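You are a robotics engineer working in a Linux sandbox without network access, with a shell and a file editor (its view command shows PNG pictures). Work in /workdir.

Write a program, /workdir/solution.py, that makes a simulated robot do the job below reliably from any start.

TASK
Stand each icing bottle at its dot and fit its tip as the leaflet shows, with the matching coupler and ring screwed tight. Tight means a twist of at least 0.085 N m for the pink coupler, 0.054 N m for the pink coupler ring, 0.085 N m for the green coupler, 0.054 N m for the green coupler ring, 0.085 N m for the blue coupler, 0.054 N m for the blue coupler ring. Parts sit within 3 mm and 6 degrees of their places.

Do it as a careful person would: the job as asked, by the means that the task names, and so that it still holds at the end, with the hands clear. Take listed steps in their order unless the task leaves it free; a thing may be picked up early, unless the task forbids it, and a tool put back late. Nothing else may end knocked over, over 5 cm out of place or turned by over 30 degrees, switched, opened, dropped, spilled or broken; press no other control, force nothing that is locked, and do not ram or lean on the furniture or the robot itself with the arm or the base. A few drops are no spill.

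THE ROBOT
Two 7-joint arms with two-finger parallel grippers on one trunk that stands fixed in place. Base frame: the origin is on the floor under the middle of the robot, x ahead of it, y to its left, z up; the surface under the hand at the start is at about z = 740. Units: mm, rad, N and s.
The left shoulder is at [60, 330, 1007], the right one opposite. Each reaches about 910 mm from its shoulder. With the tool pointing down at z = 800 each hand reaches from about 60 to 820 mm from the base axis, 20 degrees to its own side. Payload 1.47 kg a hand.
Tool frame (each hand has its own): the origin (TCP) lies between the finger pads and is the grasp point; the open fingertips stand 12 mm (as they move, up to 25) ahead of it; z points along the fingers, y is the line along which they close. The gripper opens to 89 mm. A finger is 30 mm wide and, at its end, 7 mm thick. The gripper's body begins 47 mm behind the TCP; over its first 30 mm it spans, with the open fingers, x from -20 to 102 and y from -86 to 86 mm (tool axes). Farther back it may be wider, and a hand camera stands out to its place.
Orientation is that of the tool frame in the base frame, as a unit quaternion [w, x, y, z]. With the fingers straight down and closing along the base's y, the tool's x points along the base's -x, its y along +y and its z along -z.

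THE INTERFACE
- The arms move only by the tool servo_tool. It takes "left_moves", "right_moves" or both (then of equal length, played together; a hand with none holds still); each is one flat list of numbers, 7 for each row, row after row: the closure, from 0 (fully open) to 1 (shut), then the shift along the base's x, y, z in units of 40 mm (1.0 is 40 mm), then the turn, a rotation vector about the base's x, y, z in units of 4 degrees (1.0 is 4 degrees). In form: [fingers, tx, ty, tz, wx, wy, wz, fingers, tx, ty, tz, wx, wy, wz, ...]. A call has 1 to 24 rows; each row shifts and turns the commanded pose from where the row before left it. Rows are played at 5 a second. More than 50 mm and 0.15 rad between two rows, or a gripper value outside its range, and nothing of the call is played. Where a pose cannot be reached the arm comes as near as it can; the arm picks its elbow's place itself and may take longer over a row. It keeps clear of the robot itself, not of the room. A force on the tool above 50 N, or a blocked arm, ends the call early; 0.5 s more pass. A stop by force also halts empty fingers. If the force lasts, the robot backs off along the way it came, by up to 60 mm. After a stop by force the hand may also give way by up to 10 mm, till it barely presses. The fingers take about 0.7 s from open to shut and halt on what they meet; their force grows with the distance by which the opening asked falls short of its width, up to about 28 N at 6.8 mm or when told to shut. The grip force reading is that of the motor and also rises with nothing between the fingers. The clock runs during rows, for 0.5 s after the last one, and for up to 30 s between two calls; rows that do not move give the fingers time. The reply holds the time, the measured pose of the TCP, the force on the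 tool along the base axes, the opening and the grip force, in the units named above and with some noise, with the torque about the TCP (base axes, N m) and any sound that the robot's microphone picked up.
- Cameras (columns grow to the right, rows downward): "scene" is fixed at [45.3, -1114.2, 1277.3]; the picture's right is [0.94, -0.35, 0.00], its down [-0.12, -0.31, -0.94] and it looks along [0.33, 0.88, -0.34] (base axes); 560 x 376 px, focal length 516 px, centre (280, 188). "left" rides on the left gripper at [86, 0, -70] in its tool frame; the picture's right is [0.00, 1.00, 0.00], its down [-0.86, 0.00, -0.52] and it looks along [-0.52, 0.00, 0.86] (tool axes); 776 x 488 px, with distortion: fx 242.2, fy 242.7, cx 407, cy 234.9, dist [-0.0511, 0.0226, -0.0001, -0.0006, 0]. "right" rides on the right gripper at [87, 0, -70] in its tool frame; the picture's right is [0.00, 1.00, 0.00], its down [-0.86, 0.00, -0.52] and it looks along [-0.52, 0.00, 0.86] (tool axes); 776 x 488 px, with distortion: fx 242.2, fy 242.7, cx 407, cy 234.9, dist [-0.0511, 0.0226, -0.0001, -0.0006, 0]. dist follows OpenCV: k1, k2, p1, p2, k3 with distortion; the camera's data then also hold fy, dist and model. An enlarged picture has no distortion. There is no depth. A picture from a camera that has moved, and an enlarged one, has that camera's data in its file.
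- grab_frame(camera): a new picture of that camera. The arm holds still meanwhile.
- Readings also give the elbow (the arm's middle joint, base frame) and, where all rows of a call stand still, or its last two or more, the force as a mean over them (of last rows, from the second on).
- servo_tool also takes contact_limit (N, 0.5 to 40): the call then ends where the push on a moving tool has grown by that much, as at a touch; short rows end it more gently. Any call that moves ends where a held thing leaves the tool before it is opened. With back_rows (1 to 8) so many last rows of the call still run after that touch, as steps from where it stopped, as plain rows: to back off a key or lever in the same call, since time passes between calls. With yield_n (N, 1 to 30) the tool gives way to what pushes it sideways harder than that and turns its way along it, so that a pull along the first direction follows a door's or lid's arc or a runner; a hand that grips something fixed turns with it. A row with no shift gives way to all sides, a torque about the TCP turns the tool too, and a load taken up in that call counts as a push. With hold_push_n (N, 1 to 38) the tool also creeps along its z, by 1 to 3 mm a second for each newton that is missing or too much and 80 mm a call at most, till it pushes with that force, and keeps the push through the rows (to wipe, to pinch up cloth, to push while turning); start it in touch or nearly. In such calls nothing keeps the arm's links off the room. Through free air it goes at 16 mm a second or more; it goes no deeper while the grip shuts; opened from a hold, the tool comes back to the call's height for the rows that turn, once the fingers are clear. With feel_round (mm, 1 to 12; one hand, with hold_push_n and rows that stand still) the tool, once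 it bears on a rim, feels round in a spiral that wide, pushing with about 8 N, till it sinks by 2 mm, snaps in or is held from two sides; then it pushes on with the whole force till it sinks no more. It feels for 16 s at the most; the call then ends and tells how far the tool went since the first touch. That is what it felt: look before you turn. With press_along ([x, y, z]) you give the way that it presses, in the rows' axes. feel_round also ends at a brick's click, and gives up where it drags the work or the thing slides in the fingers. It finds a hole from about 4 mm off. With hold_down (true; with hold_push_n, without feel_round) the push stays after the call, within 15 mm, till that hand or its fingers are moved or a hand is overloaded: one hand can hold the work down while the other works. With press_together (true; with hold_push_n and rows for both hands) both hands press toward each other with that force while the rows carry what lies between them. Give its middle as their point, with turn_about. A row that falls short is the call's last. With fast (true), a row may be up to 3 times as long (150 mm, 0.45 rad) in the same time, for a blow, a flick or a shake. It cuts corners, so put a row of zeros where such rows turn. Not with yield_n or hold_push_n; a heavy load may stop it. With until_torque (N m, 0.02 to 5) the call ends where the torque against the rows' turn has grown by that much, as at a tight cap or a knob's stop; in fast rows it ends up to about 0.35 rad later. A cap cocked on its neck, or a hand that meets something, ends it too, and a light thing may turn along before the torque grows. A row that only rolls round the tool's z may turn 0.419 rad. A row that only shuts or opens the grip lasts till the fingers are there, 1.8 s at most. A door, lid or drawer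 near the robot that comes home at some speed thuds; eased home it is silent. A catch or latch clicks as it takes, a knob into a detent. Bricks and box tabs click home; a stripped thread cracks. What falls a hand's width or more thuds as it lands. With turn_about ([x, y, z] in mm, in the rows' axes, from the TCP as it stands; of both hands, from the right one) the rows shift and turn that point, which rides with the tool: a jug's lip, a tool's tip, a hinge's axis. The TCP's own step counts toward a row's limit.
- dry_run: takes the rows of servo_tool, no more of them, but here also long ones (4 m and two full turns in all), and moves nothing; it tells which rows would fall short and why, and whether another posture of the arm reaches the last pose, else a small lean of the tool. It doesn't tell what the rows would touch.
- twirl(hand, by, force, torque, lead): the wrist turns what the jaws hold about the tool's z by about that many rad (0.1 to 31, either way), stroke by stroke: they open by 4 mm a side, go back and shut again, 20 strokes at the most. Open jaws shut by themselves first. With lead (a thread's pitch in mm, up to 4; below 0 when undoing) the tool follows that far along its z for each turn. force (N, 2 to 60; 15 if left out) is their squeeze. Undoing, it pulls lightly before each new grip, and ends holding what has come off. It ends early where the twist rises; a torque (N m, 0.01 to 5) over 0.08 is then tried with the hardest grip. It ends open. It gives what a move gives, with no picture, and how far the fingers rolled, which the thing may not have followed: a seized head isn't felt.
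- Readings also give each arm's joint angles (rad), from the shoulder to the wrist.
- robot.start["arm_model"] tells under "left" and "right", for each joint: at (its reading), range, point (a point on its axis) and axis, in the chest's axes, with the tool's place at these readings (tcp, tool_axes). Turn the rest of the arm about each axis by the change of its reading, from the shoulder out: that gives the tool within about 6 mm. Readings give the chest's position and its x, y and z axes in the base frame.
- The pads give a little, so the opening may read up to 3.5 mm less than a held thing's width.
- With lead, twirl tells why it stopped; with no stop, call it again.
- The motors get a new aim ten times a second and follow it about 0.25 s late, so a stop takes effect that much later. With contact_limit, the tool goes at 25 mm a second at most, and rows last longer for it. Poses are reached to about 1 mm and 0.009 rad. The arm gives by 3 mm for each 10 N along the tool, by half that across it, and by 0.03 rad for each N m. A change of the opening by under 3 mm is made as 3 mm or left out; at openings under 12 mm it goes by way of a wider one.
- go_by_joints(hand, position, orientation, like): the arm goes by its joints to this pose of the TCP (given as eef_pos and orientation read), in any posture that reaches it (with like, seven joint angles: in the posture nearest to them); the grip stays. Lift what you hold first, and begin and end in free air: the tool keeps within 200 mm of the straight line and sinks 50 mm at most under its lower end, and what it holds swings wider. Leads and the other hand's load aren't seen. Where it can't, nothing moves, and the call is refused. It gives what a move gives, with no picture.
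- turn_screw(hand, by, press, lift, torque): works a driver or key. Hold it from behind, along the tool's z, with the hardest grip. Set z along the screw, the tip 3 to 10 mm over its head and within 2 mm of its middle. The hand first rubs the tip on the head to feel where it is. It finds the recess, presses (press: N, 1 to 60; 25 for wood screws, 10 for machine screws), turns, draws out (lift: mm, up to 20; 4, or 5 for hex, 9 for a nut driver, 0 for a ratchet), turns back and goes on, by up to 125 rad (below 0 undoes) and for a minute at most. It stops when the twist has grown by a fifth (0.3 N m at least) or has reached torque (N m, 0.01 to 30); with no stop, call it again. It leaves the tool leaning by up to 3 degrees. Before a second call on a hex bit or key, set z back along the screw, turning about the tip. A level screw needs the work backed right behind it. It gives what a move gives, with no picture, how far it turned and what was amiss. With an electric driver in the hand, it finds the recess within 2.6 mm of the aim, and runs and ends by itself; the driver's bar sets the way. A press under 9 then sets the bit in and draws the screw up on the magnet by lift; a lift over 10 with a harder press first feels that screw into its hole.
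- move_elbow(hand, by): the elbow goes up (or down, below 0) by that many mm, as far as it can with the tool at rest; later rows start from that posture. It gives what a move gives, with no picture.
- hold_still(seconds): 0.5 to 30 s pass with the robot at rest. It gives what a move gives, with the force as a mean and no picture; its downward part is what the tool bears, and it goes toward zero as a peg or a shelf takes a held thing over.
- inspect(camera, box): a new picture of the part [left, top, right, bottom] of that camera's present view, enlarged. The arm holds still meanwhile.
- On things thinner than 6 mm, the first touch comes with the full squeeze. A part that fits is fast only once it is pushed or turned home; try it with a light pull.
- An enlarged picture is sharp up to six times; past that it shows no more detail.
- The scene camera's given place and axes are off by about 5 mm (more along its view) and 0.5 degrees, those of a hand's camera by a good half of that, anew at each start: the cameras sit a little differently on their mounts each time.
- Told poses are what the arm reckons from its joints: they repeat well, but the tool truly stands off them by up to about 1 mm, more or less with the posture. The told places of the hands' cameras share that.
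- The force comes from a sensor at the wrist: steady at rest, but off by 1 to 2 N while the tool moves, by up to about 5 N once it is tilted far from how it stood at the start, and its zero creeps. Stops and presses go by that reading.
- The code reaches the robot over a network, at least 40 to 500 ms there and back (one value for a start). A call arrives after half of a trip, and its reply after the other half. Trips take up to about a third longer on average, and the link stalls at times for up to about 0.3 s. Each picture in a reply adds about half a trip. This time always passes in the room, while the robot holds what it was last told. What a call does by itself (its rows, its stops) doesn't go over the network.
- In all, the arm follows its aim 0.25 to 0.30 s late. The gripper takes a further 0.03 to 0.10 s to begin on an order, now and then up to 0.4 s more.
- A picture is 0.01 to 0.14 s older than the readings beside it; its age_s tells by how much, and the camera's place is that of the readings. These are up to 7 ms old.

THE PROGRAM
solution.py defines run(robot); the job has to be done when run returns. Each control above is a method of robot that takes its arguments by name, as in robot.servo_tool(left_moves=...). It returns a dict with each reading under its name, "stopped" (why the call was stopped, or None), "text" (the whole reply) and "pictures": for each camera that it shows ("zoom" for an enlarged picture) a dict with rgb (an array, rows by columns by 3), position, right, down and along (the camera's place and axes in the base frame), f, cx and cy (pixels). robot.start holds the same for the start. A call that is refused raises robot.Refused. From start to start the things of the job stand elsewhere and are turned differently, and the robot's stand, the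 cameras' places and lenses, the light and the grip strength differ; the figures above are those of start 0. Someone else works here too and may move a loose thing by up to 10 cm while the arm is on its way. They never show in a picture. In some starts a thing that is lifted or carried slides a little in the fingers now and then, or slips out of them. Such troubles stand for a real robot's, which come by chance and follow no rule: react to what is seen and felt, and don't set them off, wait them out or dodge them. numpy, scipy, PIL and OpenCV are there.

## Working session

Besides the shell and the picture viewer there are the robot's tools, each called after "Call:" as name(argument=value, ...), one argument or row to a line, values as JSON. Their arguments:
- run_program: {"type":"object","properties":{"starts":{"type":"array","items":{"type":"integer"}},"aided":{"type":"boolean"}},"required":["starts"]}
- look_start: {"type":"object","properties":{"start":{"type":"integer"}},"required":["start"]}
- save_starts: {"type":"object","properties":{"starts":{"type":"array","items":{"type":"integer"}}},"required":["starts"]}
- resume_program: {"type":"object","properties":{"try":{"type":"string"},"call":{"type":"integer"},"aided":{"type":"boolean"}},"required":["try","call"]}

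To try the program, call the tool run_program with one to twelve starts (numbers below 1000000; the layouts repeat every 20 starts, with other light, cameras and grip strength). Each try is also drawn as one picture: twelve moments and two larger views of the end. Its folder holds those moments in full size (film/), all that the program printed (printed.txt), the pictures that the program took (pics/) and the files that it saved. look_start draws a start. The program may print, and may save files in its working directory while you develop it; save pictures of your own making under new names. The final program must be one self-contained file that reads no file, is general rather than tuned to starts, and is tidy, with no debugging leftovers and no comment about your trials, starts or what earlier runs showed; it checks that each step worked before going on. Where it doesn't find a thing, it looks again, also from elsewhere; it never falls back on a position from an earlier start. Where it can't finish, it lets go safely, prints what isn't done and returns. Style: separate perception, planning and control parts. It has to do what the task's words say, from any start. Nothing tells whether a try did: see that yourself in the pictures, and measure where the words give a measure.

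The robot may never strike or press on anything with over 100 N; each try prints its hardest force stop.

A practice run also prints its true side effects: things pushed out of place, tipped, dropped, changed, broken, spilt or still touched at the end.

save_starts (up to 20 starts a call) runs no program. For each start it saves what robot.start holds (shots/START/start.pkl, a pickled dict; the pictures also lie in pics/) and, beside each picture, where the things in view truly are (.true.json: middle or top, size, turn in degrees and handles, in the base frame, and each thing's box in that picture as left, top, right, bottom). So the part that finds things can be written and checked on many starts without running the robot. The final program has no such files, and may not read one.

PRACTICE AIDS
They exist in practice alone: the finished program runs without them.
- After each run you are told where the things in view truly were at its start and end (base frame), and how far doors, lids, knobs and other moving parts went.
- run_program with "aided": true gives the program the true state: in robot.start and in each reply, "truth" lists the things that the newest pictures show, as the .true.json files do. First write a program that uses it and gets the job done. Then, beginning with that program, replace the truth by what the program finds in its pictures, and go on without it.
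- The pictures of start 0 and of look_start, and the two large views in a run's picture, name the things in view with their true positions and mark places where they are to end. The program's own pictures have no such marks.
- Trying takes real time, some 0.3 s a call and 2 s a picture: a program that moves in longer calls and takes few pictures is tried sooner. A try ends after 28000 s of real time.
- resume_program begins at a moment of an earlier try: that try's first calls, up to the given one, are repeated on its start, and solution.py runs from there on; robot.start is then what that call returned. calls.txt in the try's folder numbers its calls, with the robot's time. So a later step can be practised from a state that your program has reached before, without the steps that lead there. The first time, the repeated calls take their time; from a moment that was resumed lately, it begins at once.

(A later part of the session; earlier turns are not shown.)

```bash
cd /workdir && ls && ls runs | tail -20 && wc -l src/*.py
```

```text
detail.txt
dev
pics
runs
shots
solution.py
src
src_v1
src_v2
src_v3
src_v4
src_v5
src_v6
start0
tools
view
039_start623
039_start628
040_start615
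040_start617
040_start622
040_start623
040_start640
040_start641
040_start644
040_start645
040_start646
040_start647
040_start649
040_start650
041_start602
041_start617
041_start649
042_start602
042_start617
042_start649
    28 src/00_head.py
   106 src/10_geometry.py
   299 src/20_models.py
   226 src/30_views.py
   109 src/32_fit.py
   160 src/34_search.py
   132 src/36_scene.py
   460 src/40_planning.py
   194 src/50_control.py
   442 src/60_job.py
  2156 total
```

```bash
cd /workdir && cat src/40_planning.py
```

```text
# ======================================================================================
# Planning: which hand takes a part, how it holds it, and along which way
# ======================================================================================

class Reach:
    """Where one arm can hold its hand."""
    UPPER, FORE, HAND, WRIST = 299.0, 354.0, 247.0, 76.0
    FOLDED, LENGTH, ROLL = 170.0, 649.0, 2.6

    def __init__(self, shoulder):
        self.shoulder = shoulder

    def wrist(self, stance):
        along = stance.pose.axes[:, 2]
        behind = stance.point - self.HAND * along
        aside = np.cross(along, np.cross(behind - self.shoulder, along))
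        return behind - self.WRIST * aside / np.linalg.norm(aside)

    def spare(self, stance):
        """How much farther the arm could stretch; nothing where it is cramped or its wrist would flip over."""
        span = self.wrist(stance) - self.shoulder
        length = np.linalg.norm(span)
        if span[0] < 70 or not self.FOLDED < length < self.LENGTH:
            return 0.0
        dip = math.acos((length ** 2 + self.FORE ** 2 - self.UPPER ** 2) / (2 * length * self.FORE))
        forearm = rotation([0, 0, bearing(span)]) @ rotation([0, dip - math.asin(span[2] / length), 0])
        ahead, aside, up = stance.pose.axes[:, 2] @ forearm
        return self.LENGTH - length if ahead < math.cos(0.4) and abs(math.atan2(aside, -up)) < 1.4 else 0.0

    def outward(self, point):
        return bearing(point - self.shoulder)

    def headings(self, point, first=None, count=24):
        """Those of `count` evenly spread headings to which the wrist can roll at this point."""
        outward = self.outward(point)
        rolls = wrapped((0 if first is None else first - outward) + np.arange(count) * 2 * math.pi / count)
        return outward + rolls[np.abs(rolls) < self.ROLL]


class Linkage:
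    """The joints of one arm. The robot moves them as little as it can, which tells where the elbow will go."""
    SAG = 90.0   # an elbow that sinks farther nears the trunk, and the robot then swings it out by itself
    LOCK = 0.2   # with the shoulder nearer to gimbal lock, the elbow may swerve to either side

    def __init__(self, model, chest):
        self.zero, self.axes = np.array(model["at"]), np.array(model["axis"])
        self.points = np.array(model["point"]) + chest
        self.tool = Pose(np.array(model["tcp"]) + chest, np.transpose(model["tool_axes"]))

    def _posture(self, angles):
        """The tool's pose, its Jacobian (m and rad), and the places of the joints."""
        link, points, axes = Pose(), [], []
        for point, axis, angle in zip(self.points, self.axes, angles - self.zero):
            points.append(link.outward(point))
            axes.append(link.axes @ axis)
            turn = rotation(axis * angle)
            link = link @ Pose(point - turn @ point, turn)
        tool = link @ self.tool
        return tool, np.hstack([np.cross(axes, tool.origin - points) / 1000, axes]).T, points

    def _elbow(self, angles):
        """How far the elbow stands out to its own side, and how far it is below its highest place."""
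        shoulder, elbow, wrist = self._posture(angles)[2][1:6:2]
        line = unit(wrist - shoulder)
        off = np.cross(line, np.cross(elbow - shoulder, line))
        return elbow[1] * np.sign(shoulder[1]), np.linalg.norm(off) * math.hypot(*line[:2]) - off[2]

    def _moved(self, angles, goal):
        for _ in range(2):
            tool, jacobian, _ = self._posture(angles)
            error = np.concatenate([(goal.origin - tool.origin) / 1000, rotation_vector(goal.axes @ tool.axes.T)])
            angles = angles + jacobian.T @ np.linalg.solve(jacobian @ jacobian.T + 1e-3 * np.eye(6), error)
        return angles

    def _strain_in(self, angles, room):
        out, sag = self._elbow(angles)
        freedom = math.hypot(angles[1], math.cos(angles[2]) / 2)
        return max(out - room, (sag - self.SAG) / 8, 100 * (self.LOCK - freedom))

    def strain(self, angles, stances, room):
        """Above zero if, on the way through the stances, the elbow sags, locks or stands out by more than `room`."""
        postures = itertools.accumulate((stance.pose for stance in stances), self._moved, initial=angles)
        return max(self._strain_in(posture, room) for posture in postures)

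    def _swung(self, angles, way):
        """Joint angles for the same pose of the tool with the elbow a little farther in (-1) or out (1)."""
        tool, jacobian, _ = self._posture(angles)
        idle = 0.15 * np.linalg.svd(jacobian)[2][-1]
        return self._moved(max(angles + idle, angles - idle, key=lambda near: way * self._elbow(near)[0]), tool)

    def eased(self, angles, stances, room):
        """The nearest posture for the same pose in and near which there is no strain; failing that, the best."""
        options = [(self.strain(angles, stances, room), angles)]
        ends = {-1: options[0], 1: options[0]}
        for way in (-1, 1) * 15:
            if options[-1][0] < -3:
                break
            before, posture = ends[way][0], self._swung(ends[way][1], way)
            if way < 0 or self._elbow(posture)[0] < room - 15:
                ends[way] = self.strain(posture, stances, room), posture
                options.append((max(before, ends[way][0]), posture))
        return min(options, key=lambda option: option[0])[1]


@dataclass(frozen=True)
class Grasp:
    """One way for one hand to take a part."""
    side: str
    stance: Stance
    opening: float
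    cost: float
    true: bool   # across the part's middle and square to its axis

    def resembles(self, other):
        return self.side == other.side and self.stance.resembles(other.stance)


@dataclass(frozen=True)
class Transfer:
    """A grasp, and the stance in which the part is let go: on its berth or, without one, on the table."""
    grasp: Grasp
    setting: Stance
    cost: float
    berth: Berth = None


def cheapest(options, count=None):
    """The workable ones among the grasps or transfers, best first."""
    return sorted((option for option in options if option.cost < math.inf), key=lambda option: option.cost)[:count]


def box_gaps(points, pose, boxes):
    """How far each box, given in the frame of the pose, is from the table and from the nearest point."""
    local = pose.inward(points)
    local = local[np.all((local > boxes[:, 0].min(0) - 40) & (local < boxes[:, 1].max(0) + 40), axis=1), None]
    outside = np.maximum(np.maximum(boxes[:, 0] - local, local - boxes[:, 1]), 0)
    nearest = np.sqrt(np.min(np.sum(outside ** 2, axis=2), axis=0, initial=40 ** 2))
    return np.minimum(nearest, bottoms(pose, boxes) - TABLE)


def bottoms(pose, boxes):
    return pose.origin[2] + np.minimum(boxes[:, 0] * pose.axes[2], boxes[:, 1] * pose.axes[2]).sum(1)


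def out_of_sight(stance, points):
    """The share of the points that lie near or past the edge of the hand's picture, or behind its fingers."""
    x, y, z = (stance.pose.inward(points) - EYE).T
    return 1 - np.mean((-0.1 * z < -x) & (-x < 0.85 * z) & (np.abs(y) < np.hypot(x, z)))


def fingertip_stance(spot, heading, tilt, width, ground):
    """The stance in which the fingertips close on the spot, with their lower corner clear of the ground."""
    for aside in np.clip(12 * tilt, -9, 9) * np.array([0, 0.3, 0.6, 1]):
        pinch = [-aside, 0, fingertip_reach(width) - 6]
        stance = Stance(spot - Stance(np.zeros(3), heading, tilt).pose.outward(pinch), heading, tilt)
        short = ground + 2 - bottoms(stance.pose, hand_boxes(width)[:8]).min()
        if short <= 0:
            return stance
    return stance.shifted(UP * short)


def grip_stance(part, heading, tilt, rise=0.0):
    spot = part.pose.outward(UP * (part.grip + rise))
    return fingertip_stance(spot, heading, tilt, part.kind.width, part.skin[:, 2].min())


def slant(hold):
    """The tilt of the hand at which the part that it holds stands upright."""
    return math.atan2(hold.axes[0, 2], -hold.axes[2, 2])


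def setting_stance(hold, point, heading):
    """The stance that stands a held part upright with its foot on the point."""
    return Stance(point - Stance(np.zeros(3), heading, slant(hold)).pose.outward(hold.origin), heading, slant(hold))


def leaning_stances(part, grasp, lean):
    """The stances that put a part back at this lean, on the table or just above it, after a swing of the hand."""
    hold = grasp.pose.inverse() @ part.pose
    for tilt in {wrapped(slant(hold) + lean), wrapped(slant(hold) - lean)}:
        hand = Stance(np.zeros(3), grasp.heading, tilt).pose
        skin = (hand @ hold).outward(part.solid.skin)
        drop = max(0, skin[:, 2].min() + 2 - bottoms(hand, hand_boxes(part.kind.width + 12)[:8]).min())
        if drop < 9:
            offset = [*skin.mean(0)[:2], skin[:, 2].min() - drop]
            yield Stance(np.array([*part.middle[:2], TABLE]) - offset, grasp.heading, tilt)


def square_heading(hold, yaw):
    """A heading at which the sides of the held part lie along the yaw."""
    return yaw - (setting_stance(hold, np.zeros(3), 0.0).pose @ hold).yaw


class Planner:
    TILTS = np.radians([0, 15, 30, 45, 60, -15, -30, -45])
    MARGINS = np.array([1.5, 4, 6, 6] * 2 + [8] * 6)  # for each of the hand's boxes
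    HOVER = 22.0

    def __init__(self, scene, reaches):
        self.scene, self.reaches = scene, reaches

    def obstacles(self, without=None):
        return np.concatenate([pose.outward(body.skin) for body, pose in self.scene.things(without)]
                              + [self.scene.fixtures])

    def effort(self, side, stance, opening, points, rise=115):
        """How awkward a stance is, from which the hand also has to rise; infinite if it will not do."""
        if not -0.85 < stance.tilt < 1.4:
            return math.inf
        reach = self.reaches[side]
        spare = min(reach.spare(stance), reach.spare(stance.shifted(UP * rise)))
        if spare < 8 or (stance.tilt and reach.wrist(stance)[1] > max(self.scene.wall - 150, stance.point[1])):
            return math.inf
        gaps = box_gaps(points, stance.pose, hand_boxes(opening))
        if np.any(gaps < self.MARGINS):
            return math.inf
        roll = abs(stance.heading - reach.outward(stance.point))
        return np.sum(self.MARGINS / gaps) * 2 + 60 / spare + 5 * abs(stance.tilt) + 0.3 * roll

    # ---- taking ----

    def grasp(self, side, stance, width, points, true):
        """The grasp in this stance, with as much play between the fingers as there is room for."""
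        for play, penalty in ((18, 0), (10, 3)):
            effort = self.effort(side, stance, width + play, points)
            if effort < math.inf:
                break
        return Grasp(side, stance, width + play, effort + penalty, true)

    def true_grasps(self, part, points):
        for side, reach in self.reaches.items():
            if part.lies:
                headings = reach.headings(part.middle, bearing(part.pose.axes[:, 2]), 2)
            else:
                headings = reach.headings(part.middle, *((part.pose.yaw, 4) if part.solid.square else ()))
            for heading, tilt in itertools.product(headings, self.TILTS[:5] if part.stands else self.TILTS):
                stance = grip_stance(part, heading, tilt)
                if box_gaps(part.skin, stance.pose, hand_boxes(part.kind.width)[8:]).min() > 4:
                    yield self.grasp(side, stance, part.kind.width, points, True)

    def rough_grasps(self, part, points):
        """Grasps for a part in a tight spot: any way round, and with the fingers perhaps off its middle."""
        skin = part.skin
        for side, reach in self.reaches.items():
            for heading in reach.headings(part.middle, bearing(part.pose.axes[:, 2]), 36):
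                frame = Pose.upright(part.middle, heading)
                along, across, _ = frame.inward(skin).T
                width, leeway = np.ptp(across), max(np.ptp(along) / 2 - 15, 12.5)
                if width > 66:
                    continue
                for share, tilt in itertools.product((0, -0.7, 0.7, -1, 1), (0, -0.15, 0.15, -0.4, 0.4)):
                    spot = frame.outward([share * leeway, across.min() + width / 2, -4])
                    stance = fingertip_stance(spot, heading, tilt, width, skin[:, 2].min())
                    grasp = self.grasp(side, stance, width, points, False)
                    yield replace(grasp, cost=grasp.cost + 4 * abs(share) + width / 10)

    # ---- moving on ----

    def homings(self, part, grasps, points):
        """The transfers that take a part to its berth; of grasps that hold it alike, only the best counts."""
        berth, tried = self.scene.berth(part), set()
        for grasp in grasps:
            hold = grasp.stance.pose.inverse() @ part.pose
            manner = grasp.side, round(math.degrees(slant(hold)) / 5)
            if manner in tried:
                continue
            tried.add(manner)
            square = () if berth.yaw is None else (square_heading(hold, berth.yaw), 4)
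            rise, options = max(berth.lead_in + self.HOVER, TABLE + 125 - berth.point[2]), []
            for heading in self.reaches[grasp.side].headings(berth.point, *square):
                setting = setting_stance(hold, berth.point, heading)
                effort = self.effort(grasp.side, setting, part.kind.width + 12, points, rise)
                extra = 0.4 * abs(heading - grasp.stance.heading) + 4 * part.balks_in(setting)
                options.append(Transfer(grasp, setting, grasp.cost + effort + extra, berth))
            yield from cheapest(options, 1)

    def rightings(self, part, grasps, points):
        """The transfers that stand a fallen part up where it lies; one that is upside down goes onto its side."""
        if self.scene.room_at(part.middle[None], points)[0] < part.solid.radius + 15:
            return
        leans = np.radians([0, part.kind.rights / 2, part.kind.rights] if part.lies else [90, 100, 110])
        for grasp, (penalty, lean) in itertools.product(grasps, enumerate(leans)):
            for setting in leaning_stances(part, grasp.stance, lean):
                if part.balks_in(setting) < 2:
                    effort = self.effort(grasp.side, setting, part.kind.width + 12, points)
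                    yield Transfer(grasp, setting, grasp.cost + effort + 5 * penalty)

    def advances(self, part, grasps, points):
        direct = part.stands or (part.lies and not part.kind.rights)
        return cheapest((self.homings if direct else self.rightings)(part, grasps, points), 8)

    def open_spots(self, place, points):
        """Roomy spots, spread over the table and away from the place; those that both hands reach come first."""
        spots = self.scene.bare[::3]
        distances = [np.linalg.norm((spots - reach.shoulder)[:, :2], axis=1) for reach in self.reaches.values()]
        room, chosen = self.scene.room_at(spots, points), [place]
        costs = np.abs(np.min(distances, axis=0) - 470) + np.max(distances, axis=0) / 4 + 4 * np.maximum(90 - room, 0)
        for _ in range(10):
            costs = costs + 1e4 * (np.linalg.norm((spots - chosen[-1])[:, :2], axis=1) < 80)
            chosen.append(spots[np.argmin(costs)])
        return chosen[1:]

    def shifts(self, part, grasps, points):
        """The transfers that move a part, as it stands or lies, to an open spot."""
        foot = np.array([*part.middle[:2], part.skin[:, 2].min()])
        spots = self.open_spots(foot, points)
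        for side, reach in self.reaches.items():
            for grasp in cheapest((grasp for grasp in grasps if grasp.side == side), 2):
                for penalty, spot in enumerate(spots):
                    for heading in reach.headings(spot, count=12):
                        turn = heading - grasp.stance.heading
                        point = spot + rotation([0, 0, turn]) @ (grasp.stance.point - foot)
                        setting = Stance(point, heading, grasp.stance.tilt)
                        effort = self.effort(side, setting, grasp.opening, points) + 4 * part.balks_in(setting)
                        yield Transfer(grasp, setting, grasp.cost + effort + 0.4 * abs(turn) + 0.3 * penalty)

    def drags(self, part, points):
        """The transfers in which the shut fingers press on a fallen part and draw it into the open."""
        top = np.array([*part.middle[:2], part.skin[:, 2].max() + fingertip_reach(0)])
        for side, reach in self.reaches.items():
            for heading in reach.headings(top):
                start, way = Stance(top, heading), rotation([0, 0, heading])[:, 0] * 55
                room = [self.scene.room_at(part.skin + way * share, points).min() for share in (0, 0.5, 1)]
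                if room[0] < room[1] and room[2] > 12:
                    effort = sum(self.effort(side, stance, 0, points) for stance in (start, start.shifted(way)))
                    lengthwise = part.solid.square * abs(way @ part.pose.axes[:, 2]) / 3   # would not tip it
                    cost = effort + 300 / room[2] + lengthwise
                    yield Transfer(Grasp(side, start, 0, 0, False), start.shifted(way), cost)

    def helps(self, part, shift, points):
        """Whether the part can be advanced from where the shift leaves it."""
        moved = copy.copy(part)
        moved.pose = shift.setting.pose @ shift.grasp.stance.pose.inverse() @ part.pose
        return bool(self.advances(moved, cheapest(self.true_grasps(moved, points), 40), points))

    def transfers(self, part, stances, busy):
        """The ways to move the part on, best first.

        A part goes home at once if it stands, or if it is too top-heavy to be stood up on the
        table. Otherwise it is righted. Where neither can be done, it is first shifted to a better spot.
        One that is askew, or lies so that the fingers keep missing it, is first drawn aside.
        """
        def extra(grasp):
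            detour = (grasp.side != busy) + 0.4 * abs(grasp.stance.heading - stances[grasp.side].heading)
            return detour + 4 * sum(map(grasp.resembles, part.misses))

        def ranked(grasps):
            return cheapest(replace(grasp, cost=grasp.cost + extra(grasp)) for grasp in grasps)

        points = self.obstacles(without=part)
        if part.askew or (len(part.misses) > 2 and not part.stands):
            yield from cheapest(self.drags(part, points), 8)
        grasps = [] if part.askew else ranked(self.true_grasps(part, points))
        yield from self.advances(part, grasps, points)
        shifts = cheapest(self.shifts(part, grasps, points), 150)
        yield from itertools.islice((shift for shift in shifts if self.helps(part, shift, points)), 8)
        yield from cheapest(self.shifts(part, grasps or ranked(self.rough_grasps(part, points)), points), 8)
        yield from () if part.stands else cheapest(self.drags(part, points), 8)

    # ---- getting about ----

    def route(self, side, start, goal, opening, part=None, hold=None):
        """Stances that take the hand, and what it holds, up, across and down to the goal."""
        reach, points, boxes = self.reaches[side], self.obstacles(without=part), hand_boxes(opening)
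        if part:
            skin = hold.outward(part.solid.skin)
            boxes = np.concatenate([boxes, [[skin.min(0), skin.max(0)]]])
        loose = [other.skin[:, 2].max() for other in self.scene.placed(without=part) if not other.mounted]
        floor = max(loose + [TABLE + 35]) + 20
        detours = itertools.product(range(0, 260, 20), (0, 80, 160, -80))
        for rise, pull in sorted(detours, key=lambda detour: detour[0] + abs(detour[1])):
            first, last = (end.shifted(UP * max(0, floor + rise - bottoms(end.pose, boxes).min()))
                           for end in (start, goal))
            middle = Stance((first.point + last.point) / 2 - [pull, 0, 0], (first.heading + last.heading) / 2,
                            0.0 if pull else (first.tilt + last.tilt) / 2)
            way = first.steps_to(middle, 20, 0.15) + middle.steps_to(last, 20, 0.15)
            if all(reach.spare(stance) > 0 and box_gaps(points, stance.pose, boxes).min() > 15 for stance in way):
                return [first, middle, last, goal] if pull else [first, last, goal]
        raise Trouble("there is no clear way for the hand")

    def elbow_room(self, side):
        """How far the elbow may stand out; until the room has been seen, no farther than the shoulder."""
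        shoulder = abs(self.reaches[side].shoulder[1])
        if self.scene.wall is None:
            return shoulder + 15
        return np.clip(self.scene.wall - 135, shoulder + 10, shoulder + 150) if side == "left" else shoulder + 150

    def parking(self, side):
        """A stance out of the other hand's way and well above everything."""
        reach = self.reaches[side]
        aside = min(570.0, self.scene.wall - 140) if side == "left" else -570.0
        ahead = math.sqrt(max(330 ** 2 - (aside - reach.shoulder[1]) ** 2, 0))
        return Stance(np.array([reach.shoulder[0] + ahead, aside, TABLE + 270]), 0.0)

    def plumb(self, side):
        """A stance high over the table in which the upper arm stands about upright."""
        shoulder = self.reaches[side].shoulder
        heading = -0.5 * np.sign(shoulder[1])
        return Stance(shoulder + rotation([0, 0, heading]) @ [425, 0, TABLE + 300 - shoulder[2]], heading)

    def nearer_first(self, place, busy):
        return sorted(self.reaches,
                      key=lambda side: flat_distance(place, self.reaches[side].shoulder) - 120 * (side == busy))

    def above(self, side, place, height):
        """The point at that height over the table, as near to the place as the arm comfortably reaches."""
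        shoulder = self.reaches[side].shoulder
        share = np.clip(flat_distance(place, shoulder), 330, 600) / flat_distance(place, shoulder)
        return np.array([*(shoulder + (place - shoulder) * share)[:2], TABLE + height])

    def stand_views(self, busy):
        """Sides and stances from which to see the three stacks, with the camera on the side of the dots."""
        pose = self.scene.stand_pose
        side = self.nearer_first(pose.origin, busy)[0]
        point = self.above(side, pose.origin, 225)
        for turn in (0, 0.8, -0.8):
            heading = min(self.reaches[side].headings(point),
                          key=lambda heading: abs(wrapped(heading - pose.yaw + math.pi / 2 - turn)))
            yield side, Stance(point, heading)

    def lookouts(self, side):
        """Stances from which one hand sees its half of the table from all sides."""
        sign = 1 if side == "left" else -1
        for roll, x, y, z in ((135, 460, 230, 260), (81, 480, 130, 190), (27, 450, 250, 160),
                              (-27, 480, 200, 250), (-81, 460, 300, 200), (-135, 430, 220, 160)):
            point = np.array([x, sign * y, TABLE + z], float)
            yield Stance(point, self.reaches[side].outward(point) - sign * math.radians(roll))

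    def search_stances(self, place, busy):
        """Sides, stances and radii from which to look for something that was last seen at the place."""
        sides = self.nearer_first(place, busy)
        for roll, height, radius in ((0, 220, 220), (1.6, 250, 300), (-1.6, 250, 400)):
            point = self.above(sides[0], place, height)
            yield sides[0], Stance(point, self.reaches[sides[0]].outward(point) + roll), radius
        for side in sides:
            for stance in self.lookouts(side):
                yield side, stance, 1000

    def overlook(self, part, busy):
        """The side and the upright stance for a close look at a loose part, along its axis if it lies."""
        points, axis, options = self.obstacles(), bearing(part.pose.axes[:, 2]), []
        places = part.middle, part.middle + 80 * unit([300, 0, TABLE] - part.middle)
        for (side, reach), place, height in itertools.product(self.reaches.items(), places, (100, 140, 190, 240)):
            point = self.above(side, place, height)
            for heading in reach.headings(point, axis, 12):
                stance = Stance(point, heading)
                cost = self.effort(side, stance, FULL_OPENING, points, 0) + 3 * (side != busy)
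                cost += np.linalg.norm(point - part.middle) / 10 + 15 * part.lies * abs(math.sin(heading - axis))
                options.append((cost + 100 * out_of_sight(stance, part.skin), side, stance))
        return min(options, key=lambda option: option[0])[1:]

    def twirling(self, part, side, present):
        """The side and the upright stance for screwing the part down; the hand at work if it reaches well."""
        stances = {side: grip_stance(part, present.heading, 0.0, 2)}
        for other, reach in self.reaches.items():
            stances.setdefault(other, grip_stance(part, reach.outward(part.middle), 0.0, 2))
        best = max(stances, key=lambda s: min(self.reaches[s].spare(stances[s].shifted(UP * 60)), 12) + (s == side))
        return best, stances[best]
```

```bash
cd /workdir && cat src/50_control.py
```

```text
# ======================================================================================
# Control: one arm with its gripper and its camera
# ======================================================================================

class Arm:
    def __init__(self, robot, side):
        self.robot, self.side, self.reading = robot, side, robot.start
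        self.linkage = Linkage(robot.start["arm_model"][side], robot.start["chest position"])
        self.reach = Reach(self.linkage.points[0])
        self.camera = Camera(robot.start["pictures"][side], self.pose)
        self.opening = self.width   # asked of the fingers
        self.hold = None            # the pose of the held part in the tool frame
        self.taken_at = None        # the stance in which it was taken
        self._adopt_pose()

    def _read(self, name):
        return self.reading[f"{self.side}_{name}"]

    @property
    def pose(self):
        w, x, y, z = self._read("orientation")
        return Pose(self._read("eef_pos"), Rotation.from_quat([x, y, z, w]).as_matrix())

    @property
    def width(self):
        return self._read("width")

    @property
    def weight(self):
        return -self._read("wrist_force")[2]

    @property
    def loaded(self):
        return self.opening == 0 and self.width > 6

    @property
    def upright(self):
        return abs(self.stance.tilt) < 0.15

    @property
    def angles(self):
        return np.array(self._read("joint angles"))

    @property
    def wound(self):
        """Whether the two swivels of the shoulder have drifted against each other toward their stops."""
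        return max(abs(self.angles[[0, 2]])) > 2.2

    def _adopt_pose(self):
        """Take the measured pose as the one that further rows start from."""
        self._aim = pose = self.pose
        rolled = self.reach.outward(pose.origin) + self.angles[6] * (1 if self.side == "left" else -1)
        heading = rolled + wrapped(bearing(pose.axes[:, 1]) + math.pi / 2 - rolled)
        forward = pose.axes[:, 2] @ [math.cos(heading), math.sin(heading), 0]
        self.stance = Stance(pose.origin, heading, math.atan2(forward, -pose.axes[2, 2]))

    def _rows(self, stances, turn_limit):
        """The rows that lead through the stances, and the pose in which they end."""
        closure, rows, aim = float(np.clip(1 - self.opening / FULL_OPENING, 0, 1)), [], self._aim
        for stance in stances:
            turn = rotation_vector(stance.pose.axes @ aim.axes.T)
            turn *= turn_limit / max(np.linalg.norm(turn), turn_limit)
            rows += [closure, *map(float, (stance.point - aim.origin) / 40), *map(float, np.degrees(turn) / 4)]
            aim = Pose(stance.point, rotation(turn) @ aim.axes)
        return {f"{self.side}_moves": rows}, aim

    def _command(self, control, **arguments):
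        try:
            self.reading = getattr(self.robot, control)(**arguments)
        except self.robot.Refused as refusal:
            raise Trouble(f"{control} was refused: {refusal}") from refusal

    def _play(self, stances, **options):
        """Play one row for each stance; returns why the robot stopped early, or None."""
        slack = 8 + 0.4 * options.get("contact_limit", 0)   # the arm gives as it pushes
        for first in range(0, len(stances), 24):
            batch = stances[first:first + 24]
            rows, aim = self._rows(batch, 0.145)
            self._command("servo_tool", **rows, **options)
            self.stance, self._aim = batch[-1], aim
            if self.reading["stopped"] or np.linalg.norm(self.pose.origin - self.stance.point) > slack:
                self._adopt_pose()
                return self.reading["stopped"] or "the arm fell short"
        return None

    def steps(self, goals, shift, turn):
        legs = zip([self.stance, *goals], goals)
        return [stance for start, goal in legs for stance in start.steps_to(goal, shift, turn)]

    def can_follow(self, goals):
        rows, _ = self._rows(self.steps(goals, 300, 1.5)[:24], math.pi)
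        try:
            return "every row is in reach" in self.robot.dry_run(**rows)["text"]
        except self.robot.Refused:
            return False

    def follow(self, goals):
        """Move through the stances in straight lines, pausing at each."""
        stances, last = [], self.stance
        for goal in goals:
            if np.linalg.norm(goal.point - last.point) > 0.01 or (goal.heading, goal.tilt) != (last.heading, last.tilt):
                stances += last.steps_to(goal, 36, 0.13) + [goal]
            last = goal
        stopped = self._play(stances + [last]) if stances else None
        if stopped:
            raise Trouble(stopped)

    def settle(self, stance, spot=(0, 0, 0)):
        """Go to the stance and take out the remaining error at a spot of the tool frame."""
        self.follow([stance])
        for _ in range(3):
            error = stance.pose.outward(spot) - self.pose.outward(spot)
            if np.abs(error).max() < 0.4:
                break
            self.follow([self.stance.shifted(0.7 * error)])

    def lower(self, depth, force, step):
        """Sink by `depth` in steps of this size; returns whether a touch of that force ended it."""
        goal = self.stance.shifted(-UP * depth)
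        stopped = self._play(self.stance.steps_to(goal, step, 1) + [goal], contact_limit=force)
        if stopped and "changed by as much as was asked" not in stopped:
            raise Trouble(stopped)
        return bool(stopped)

    def wipe(self, goal, force):
        """Move to the goal while pressing down with this force."""
        self._play(self.stance.steps_to(goal, 5, 1), hold_push_n=force)
        self._adopt_pose()

    def set_opening(self, opening):
        if abs(opening - self.opening) > 0.5:
            self.opening = opening
            self._play([self.stance])

    def regrip(self):
        """Let shutting fingers come to rest; returns whether they have met anything."""
        self._play([self.stance] * 4)
        return self.loaded

    def holds(self, part):
        """Whether the fingers are closed across the part's middle."""
        return self.loaded and abs(self.width - part.kind.width) < 4

    def twirl(self, angle, pitch, torque):
        """Screw what is between the fingers; returns whether the torque was met."""
        self._command("twirl", hand=self.side, by=angle, force=15, torque=torque, lead=math.copysign(pitch, angle))
        self.opening = self.width
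        self._adopt_pose()
        return "rose to the torque" in (self.reading["stopped"] or "")

    def strained(self, goals, room):
        return self.linkage.strain(self.angles, self.steps(goals, 25, 0.15), room) > 0

    def _take_posture(self, angles):
        """With the hand where it is, bring the joints near these angles."""
        try:
            self._command("go_by_joints", hand=self.side, position=self._read("eef_pos"),
                          orientation=self._read("orientation"), like=angles.tolist())
        except Trouble:
            self._command("move_elbow", hand=self.side, by=150)
        self._adopt_pose()

    def unwind(self):
        """Turn the shoulder's swivels back; with an upright upper arm this hardly moves the hand."""
        self._command("move_elbow", hand=self.side, by=150)
        self._take_posture(self.angles * [0, 0, 0, 1, 0, 1, 0])

    def swing_elbow(self, goals, room):
        """With the hand at rest, swing the elbow so that it will not be strained on the way to the goals."""
        posture = self.linkage.eased(self.angles, self.steps(goals, 25, 0.15), room)
        if np.any(posture != self.angles):
            self._take_posture(posture)

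    def follow_in_stages(self, goals, room):
        """Move through free air in stages, with a swing of the elbow before those that need one."""
        stops = self.steps(goals, 150, 0.7)
        while stops:
            self.swing_elbow(stops[:1], room)
            shorter = self.steps(stops[:1], 55, 0.25)
            if len(shorter) > 1 and self.strained(stops[:1], room):
                stops[:1] = shorter
            else:
                self.follow([stops.pop(0)])

    def look(self, points=None):
        """A view from the hand's camera, enlarged round the points if there are any."""
        if points is None:
            picture = self.robot.grab_frame(camera=self.side)["pictures"][self.side]
        else:
            box = self.camera.box_around(self.pose, points)
            picture = self.robot.inspect(camera=self.side, box=box)["pictures"]["zoom"]
        return View(picture, self.camera, self.pose.origin, self.width)
```

```bash
cd /workdir && cat src/60_job.py
```

```text
# ======================================================================================
# The job
# ======================================================================================

class Job:
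    ATTEMPTS = 16

    def __init__(self, robot):
        self.arms = {side: Arm(robot, side) for side in ("right", "left")}
        self.arm = self.arms["right"]   # the one at work; the other is parked
        self.scene = Scene()
        self.planner = Planner(self.scene, {side: arm.reach for side, arm in self.arms.items()})

    # ---- getting about ----

    def go(self, way):
        """Follow a way that begins in free air, with the elbow clear of the wall also for work at its end."""
        arm, room = self.arm, self.planner.elbow_room(self.arm.side)
        work = [way[-1].shifted(-UP * 50), way[-1].shifted(UP * 50)]
        if arm.strained(way + work, room):
            arm.follow(way[:1])
            way = way[1:]
            arm.swing_elbow(way + work, room)
        if arm.strained(way + work, room):
            arm.follow_in_stages(way[:-1], room)
            way = way[-1:]
            arm.swing_elbow(way + work, room)
        arm.follow(way)

    def travel(self, goal, part=None):
        arm = self.arm
        opening = max(arm.width, arm.opening)
        if arm.wound and not part:
            self.go(self.planner.route(arm.side, arm.stance, self.planner.plumb(arm.side), opening))
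            arm.unwind()
        self.go(self.planner.route(arm.side, arm.stance, goal, opening, part, arm.hold))

    def use(self, side):
        if side != self.arm.side:
            self.travel(self.planner.parking(self.arm.side))
            self.arm = self.arms[side]
        return self.arm

    def move_to_look(self, side, stance):
        """Bring a wide open hand to the stance; returns whether it got there."""
        try:
            self.use(side).opening = FULL_OPENING
            self.travel(stance)
        except Trouble:
            return False
        return True

    # ---- looking ----

    def look_round(self, side, rise):
        """Views of one hand's half of the table; they also calibrate its camera."""
        arm = self.arm = self.arms[side]
        lookouts, views = [stance.shifted(UP * rise) for stance in self.planner.lookouts(side)], []
        for stance in lookouts if lookouts[0].heading * arm.stance.heading > 0 else lookouts[::-1]:
            self.go([arm.stance, stance])
            views.append(arm.look())
        level_colours(arm.camera, views)
        if not calibrate(arm.camera, views):
            raise Trouble("the table top is not to be made out")
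        return views

    def survey(self, rise):
        """Look over the table with both hands and find everything."""
        scene, right, left = self.scene, self.arms["right"], self.arms["left"]
        if rise:
            self.arm = left
            self.go([left.stance, Stance(self.planner.above("left", left.reach.shoulder + [1, 0, 0], 300), 0.0)])
        views = self.look_round("right", rise)
        self.go([right.stance, self.planner.parking("right")])
        views += self.look_round("left", rise)
        found = find_stand(views)
        if not found:
            raise Trouble("the stand is not to be seen")
        scene.stand, scene.stand_pose = found
        scene.map_table(views)   # to rule out what is beyond it; once more when the parts on it are known
        for part in scene.parts:
            matches = find_part(views, part, scene, scene.stand_pose.origin, 560)
            part.pose, part.lost = matches[0].pose if matches else None, not matches
        scene.map_table(views)

    def examine(self, part):
        """Look closely at a loose part; returns its match, which gives its pose if it convinces."""
        view = self.arm.look(margin_round(part.skin, 20 if part.lost else 12))
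        match = match_near(view, part, part.pose, self.scene.things(without=part), 8)
        if part.lost or match.edges < 0.45:
            other = match_any_way_up(view, part, self.scene)
            match = other if other.edges > match.edges + (0 if part.lost else 0.08) else match
        if convincing(part, match):
            part.pose = match.pose
        return match

    def pose_in_stand(self, part):
        """Look closely at the part's place in the stand: its pose if it is there, otherwise None."""
        seat = self.scene.seat(part)
        view = self.arm.look(margin_round(seat.outward(part.solid.skin), 12))
        match = match_seated(view, part, seat, self.scene.things(without=part))
        return match.pose if convincing(part, match) else None

    def height_over_seat(self, part):
        pose = self.pose_in_stand(part)
        if pose is None:
            raise Trouble("it is not to be seen in its place")
        part.pose = pose
        return pose.origin[2] - self.scene.seat(part).origin[2]

    def check_stand(self):
        """Look at the stand and its stacks; what all views contradict is put right in the scene."""
        scene, views, looks = self.scene, [], 0
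        doubtful, poses = scene.stack_tops(), {}
        for side, stance in self.planner.stand_views(self.arm.side):
            if not self.move_to_look(side, stance):
                continue
            views.append(self.arm.look())
            if not scene.follow_stand(views):
                continue
            looks += 1
            poses = {part: self.pose_in_stand(part) for part in doubtful}
            doubtful = [part for part in doubtful if (poses[part] is not None) != part.mounted]
            if not doubtful:
                return
        if looks < 2:
            raise Trouble("the stand is not to be seen")
        for part in doubtful:
            part.mounted, part.lost, part.done = not part.mounted, part.mounted, False
            part.pose = poses[part] or part.pose

    def identify(self, part):
        """Look from close above at what may be the lost part, until it is clear how it stands or lies."""
        for _ in range(3):
            before = part.pose
            side, stance = self.planner.overlook(part, self.arm.side)
            self.move_to_look(side, stance)
            match = self.examine(part)
            if abs(before.axes[:, 2] @ part.pose.axes[:, 2]) > 0.85:
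                break
        return match

    def search(self, part):
        """Look for a part from above its last place, and then from everywhere."""
        scene, doubtful = self.scene, []
        last = scene.stand_pose.origin if part.pose is None else part.middle
        for side, stance, radius in self.planner.search_stances(last, self.arm.side):
            if not self.move_to_look(side, stance):
                continue
            view = self.arm.look()
            scene.review(view)
            for sighting in find_part([view], part, scene, last, radius, True, [place for place, _ in doubtful])[:2]:
                part.pose = sighting.pose
                match = self.identify(part)
                if convincing(part, match):
                    part.lost = part.askew = False
                    return
                doubtful.append((part.middle, match))
        painted = [match for place, match in doubtful if match.painted and flat_distance(place, last) < 300]
        if not painted or part.paint == "steel":   # a patch of grey could be anything
            part.attempts += self.ATTEMPTS // 4
            raise Trouble("it is not to be seen")
        part.pose, part.lost, part.askew = max(painted, key=lambda match: match.score).pose, False, True

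    # ---- taking ----

    def choose(self, part):
        """The best transfer that the arm confirms it can make."""
        stances = {side: arm.stance for side, arm in self.arms.items()}
        for plan in self.planner.transfers(part, stances, self.arm.side):
            grasp, lifted = plan.grasp.stance, plan.grasp.stance.shifted(UP * 100)
            over = plan.setting.shifted(UP * (plan.berth.lead_in + Planner.HOVER if plan.berth else 100))
            if self.use(plan.grasp.side).can_follow([lifted, grasp, lifted, over, plan.setting]):
                return plan
        part.lost = True
        raise Trouble("neither hand can take it")

    def approach(self, part):
        """Hover over the part and see from close by that the plan for taking it holds; returns that plan."""
        plan = self.choose(part)
        for looks in range(3):
            self.arm.opening = max(plan.grasp.opening, part.kind.width + 10)
            self.travel(plan.grasp.stance.shifted(UP * (part.solid.height - part.grip + 41)))
            if part.askew or looks == 2:   # two plans that are about as good must not take turns for ever
                break
            self.scene.review(self.arm.look())
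            if not convincing(part, self.examine(part)):
                part.lost = True
                raise Trouble("it is not where it was")
            former, plan = plan, self.choose(part)
            if plan.grasp.resembles(former.grasp):
                break
        return plan

    def straddle(self, part, stance, opening):
        """From above the part, bring the open fingers down on both sides of it."""
        arm = self.arm
        arm.opening = opening
        clear = part.skin[:, 2].max() - bottoms(stance.pose, hand_boxes(opening)).min() + 8
        arm.follow([stance.at_height(arm.stance.height), stance.shifted(UP * clear)])
        if arm.lower(clear - 3, 6, 5):
            raise Trouble("the fingers met something on the way down")
        arm.settle(stance)

    def take(self, part, grasp):
        arm = self.arm
        part.misses.append(grasp)
        self.straddle(part, grasp.stance, grasp.opening)
        arm.set_opening(0)
        if not (arm.holds(part) if grasp.true else arm.loaded):
            raise Trouble("the fingers did not close on it")
        hold = arm.pose.inverse() @ part.pose
        if grasp.true:
            view = arm.look(margin_round(part.skin, 8))
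            match = match_gripped(view, part, part.pose, self.scene.things(without=part))
            if not convincing(part, match):
                raise Trouble("it does not look right between the fingers")
            hold, planned = view.hand.inverse() @ match.pose, hold
            if abs(hold.origin[0] - planned.origin[0]) > 6:
                raise Trouble("the grip is off its middle")
            part.pose = match.pose
        arm.hold, arm.taken_at, part.misses = hold, arm.stance, []

    def drag(self, part, plan):
        """Press on the part with shut fingers and draw it along the table."""
        arm, start = self.arm, plan.grasp.stance
        arm.set_opening(0)
        arm.follow([start.at_height(arm.stance.height), start.shifted(UP * 25)])
        if arm.lower(32, 4, 2):
            arm.wipe(plan.setting.at_height(arm.stance.height), 8)
        arm.follow([arm.stance.shifted(UP * 40)])
        part.pose, part.lost, part.misses = part.pose.shifted(plan.setting.point - start.point), True, []

    # ---- setting down ----

    def sight(self, part, berth):
        """Measure the held part and its place in one picture; returns the berth as seen."""
        arm, scene = self.arm, self.scene
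        base = scene.below(part)[-1] if scene.below(part) else None
        part.pose = arm.pose @ arm.hold
        target = margin_round(berth.point[None] + UP * berth.lead_in, 25 if base else 70)
        view = arm.look(np.concatenate([margin_round(part.skin, 8), target, target - UP * 20]))
        match = match_held(view, part, part.pose, scene.things(without=part))
        if not convincing(part, match):
            raise Trouble("it does not look right between the fingers")
        part.pose, arm.hold = match.pose, view.hand.inverse() @ match.pose
        if base:
            match = match_near(view, base, base.pose, scene.things(without=base), 4)
            if not convincing(base, match):
                raise Trouble(f"the {base.name} is not in its place")
            scene.centre_stack(part.colour, match.pose.origin)
        else:
            match = scene.match_stand([view], Pose(berth.point))
            if match.edges < 0.35:
                raise Trouble("the stand is not in its place")
            scene.move_stand(match.pose)
        return scene.berth(part)

    def ease_in(self, part, berth):
        """Lower the held part from just above its lead-in; returns whether it has arrived on the berth."""
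        arm, touch, weight = self.arm, part.kind.touch, self.arm.weight

        def height():
            return (arm.pose @ arm.hold).origin[2] - berth.point[2]

        if berth.lead_in > 15:
            arm.lower(berth.lead_in - 2, touch, 4)
        for force in (touch, 2 * touch):   # the firmer push takes it past an edge
            arm.lower(height() + 4, force, 1.5)
            if height() < 2.2:
                return True
        arm.follow([arm.stance.shifted(UP * 6)])
        caught = arm.weight > weight + 1.1   # on its thread, so that the bottle comes along
        if caught:
            arm.lower(12, touch, 1.5)
        return caught

    def mount(self, part, berth, setting):
        """Carry the held part to its place, ease it in and let go."""
        arm = self.arm
        over = UP * (berth.lead_in + Planner.HOVER)
        self.travel(setting.shifted(over), part)
        part.balks.append(setting)
        for _ in range(3):
            seen = self.sight(part, berth)
            heading = setting.heading
            if seen.yaw is not None:
                heading += wrapped(square_heading(arm.hold, seen.yaw) - heading, math.pi / 2)
            setting = setting_stance(arm.hold, seen.point, heading)
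            arm.follow([setting.shifted(over)])
            arm.settle(setting.shifted(UP * (berth.lead_in + 4)), arm.hold.origin)
            arrived = self.ease_in(part, seen)
            part.pose = arm.pose @ arm.hold
            if not arm.holds(part):
                raise Trouble("it left the fingers")
            if arrived:
                self.let_go(part)
                part.pose, part.mounted = Pose.upright(seen.point, part.pose.yaw), True
                return
            arm.follow([arm.stance.at_height(setting.height + over[2])])
        raise Trouble("it will not go in")

    def set_down(self, part, stance):
        """Carry the held part to above the stance, lower it until it is borne, and let go."""
        height = Planner.HOVER + part.solid.height / 2   # it may have slid down between the fingers
        self.travel(stance.shifted(UP * height), part)
        self.arm.lower(height + 3, part.kind.touch, 2)
        self.let_go(part)
        part.lost = True

    def let_go(self, part):
        arm = self.arm
        if arm.hold is not None:
            part.pose, arm.hold = arm.pose @ arm.hold, None
        arm.set_opening(max(arm.width, part.kind.width) + 12)

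    def withdraw(self, part):
        """Rise until the fingertips are well above the part."""
        arm = self.arm
        lowest = bottoms(arm.stance.pose, hand_boxes(arm.width)).min()
        arm.follow([arm.stance.shifted(UP * max(part.skin[:, 2].max() + 15 - lowest, 0))])

    # ---- screwing ----

    def hover_over(self, part):
        """Bring an upright hand above a part in the stand; returns how far above its seat the part is."""
        if flat_distance(self.arm.stance.point, part.middle) < 50:
            self.withdraw(part)
        side, stance = self.planner.twirling(part, self.arm.side, self.arm.stance)
        self.use(side).opening = part.kind.width + 16
        self.travel(stance.shifted(UP * 60))
        return self.height_over_seat(part)

    def screw(self, part, angle):
        """Turn a part that sits on its thread; returns whether the wrist met the twist that is asked."""
        side, stance = self.planner.twirling(part, self.arm.side, self.arm.stance)
        if side == self.arm.side and np.linalg.norm(stance.point - self.arm.stance.point) < 8 and self.arm.upright:
            self.arm.settle(stance)
        else:
            self.hover_over(part)
            stance = grip_stance(part, self.arm.stance.heading, 0.0, 2)
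            self.straddle(part, stance, part.kind.width + 16)
        tight = self.arm.twirl(angle, part.kind.pitch, part.kind.twist * (1 if angle > 0 else 2))
        if self.arm.width < part.kind.width + 4:
            self.let_go(part)
        self.withdraw(part)
        return tight

    def secure(self, part):
        """Tighten a mounted part if it has a thread, and see that it is down on its seat."""
        kind = part.kind
        tight = self.screw(part, 19) if kind.pitch else True
        if flat_distance(self.arm.stance.point, part.middle) < 50:
            self.withdraw(part)
            height = self.height_over_seat(part)
        else:
            height = self.hover_over(part)
        if height < 3.5 and tight:
            part.pose, part.done = Pose.upright(self.scene.seat(part).origin, part.pose.yaw), True
            return
        if tight or height > kind.entry - kind.seat - 2:
            if kind.pitch:
                self.screw(part, -15)
                self.height_over_seat(part)
            part.mounted = False
            raise Trouble("it stands too high")
        raise Trouble("it is not tight yet")

    # ---- the steps ----

    def advance(self, part):
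        """Bring the part home, or at least one stage nearer to it."""
        if part.lost:
            self.search(part)
        if not part.mounted:
            plan = self.approach(part)
            if not plan.grasp.opening:
                self.drag(part, plan)
                return
            self.take(part, plan.grasp)
            if not plan.berth:
                part.balks.append(plan.setting)
                self.set_down(part, plan.setting)
                self.withdraw(part)
                return
            self.mount(part, plan.berth, plan.setting)
        self.secure(part)

    def empty_hand(self, part):
        """Put back what is still in the hand, open the fingers and rise clear."""
        arm = self.arm
        if arm.hold is not None:
            part.lost = True
            if arm.regrip():
                self.set_down(part, arm.taken_at)
        if arm.hold is not None or arm.opening < part.kind.width:
            self.let_go(part)
        if part.pose is not None and flat_distance(arm.stance.point, part.middle) < 100:
            self.withdraw(part)

    def attempt(self, label, step, *arguments):
        """Run a step and report its trouble, also with a picture that cannot be used; returns whether it worked."""
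        try:
            step(*arguments)
        except (Trouble, ValueError, cv2.error) as trouble:
            print(f"{label}: {trouble}")
            return False
        return True

    def recover(self, part):
        if not any(self.attempt(part.name, self.empty_hand, part) for _ in range(3)):
            self.attempt(part.name, self.arm.lower, self.arm.stance.height - TABLE, part.kind.touch, 4)
            self.let_go(part)
            self.attempt(part.name, self.withdraw, part)
        self.attempt("stand", self.check_stand)

    def next_part(self):
        return next((part for part in self.scene.parts if not part.done and part.attempts < self.ATTEMPTS
                     and all(other.done for other in self.scene.below(part))), None)

    def run(self):
        if not any(self.attempt("survey", self.survey, rise) for rise in (0, 20, 40)):
            return
        for part in self.scene.parts:   # a part that has not been found could be knocked over
            if part.lost:
                self.attempt(part.name, self.search, part)
        while self.next_part():
            while part := self.next_part():
                part.attempts += 1
                if not self.attempt(part.name, self.advance, part):
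                    self.recover(part)
            self.attempt("stand", self.check_stand)
        self.attempt("hand", self.travel, self.arm.stance.at_height(TABLE + 290))


def run(robot):
    job = Job(robot)
    job.run()
    undone = [part.name for part in job.scene.parts if not part.done]
    print("Not done: " + ", ".join(undone) if undone else "All three bottles are fitted.")
```

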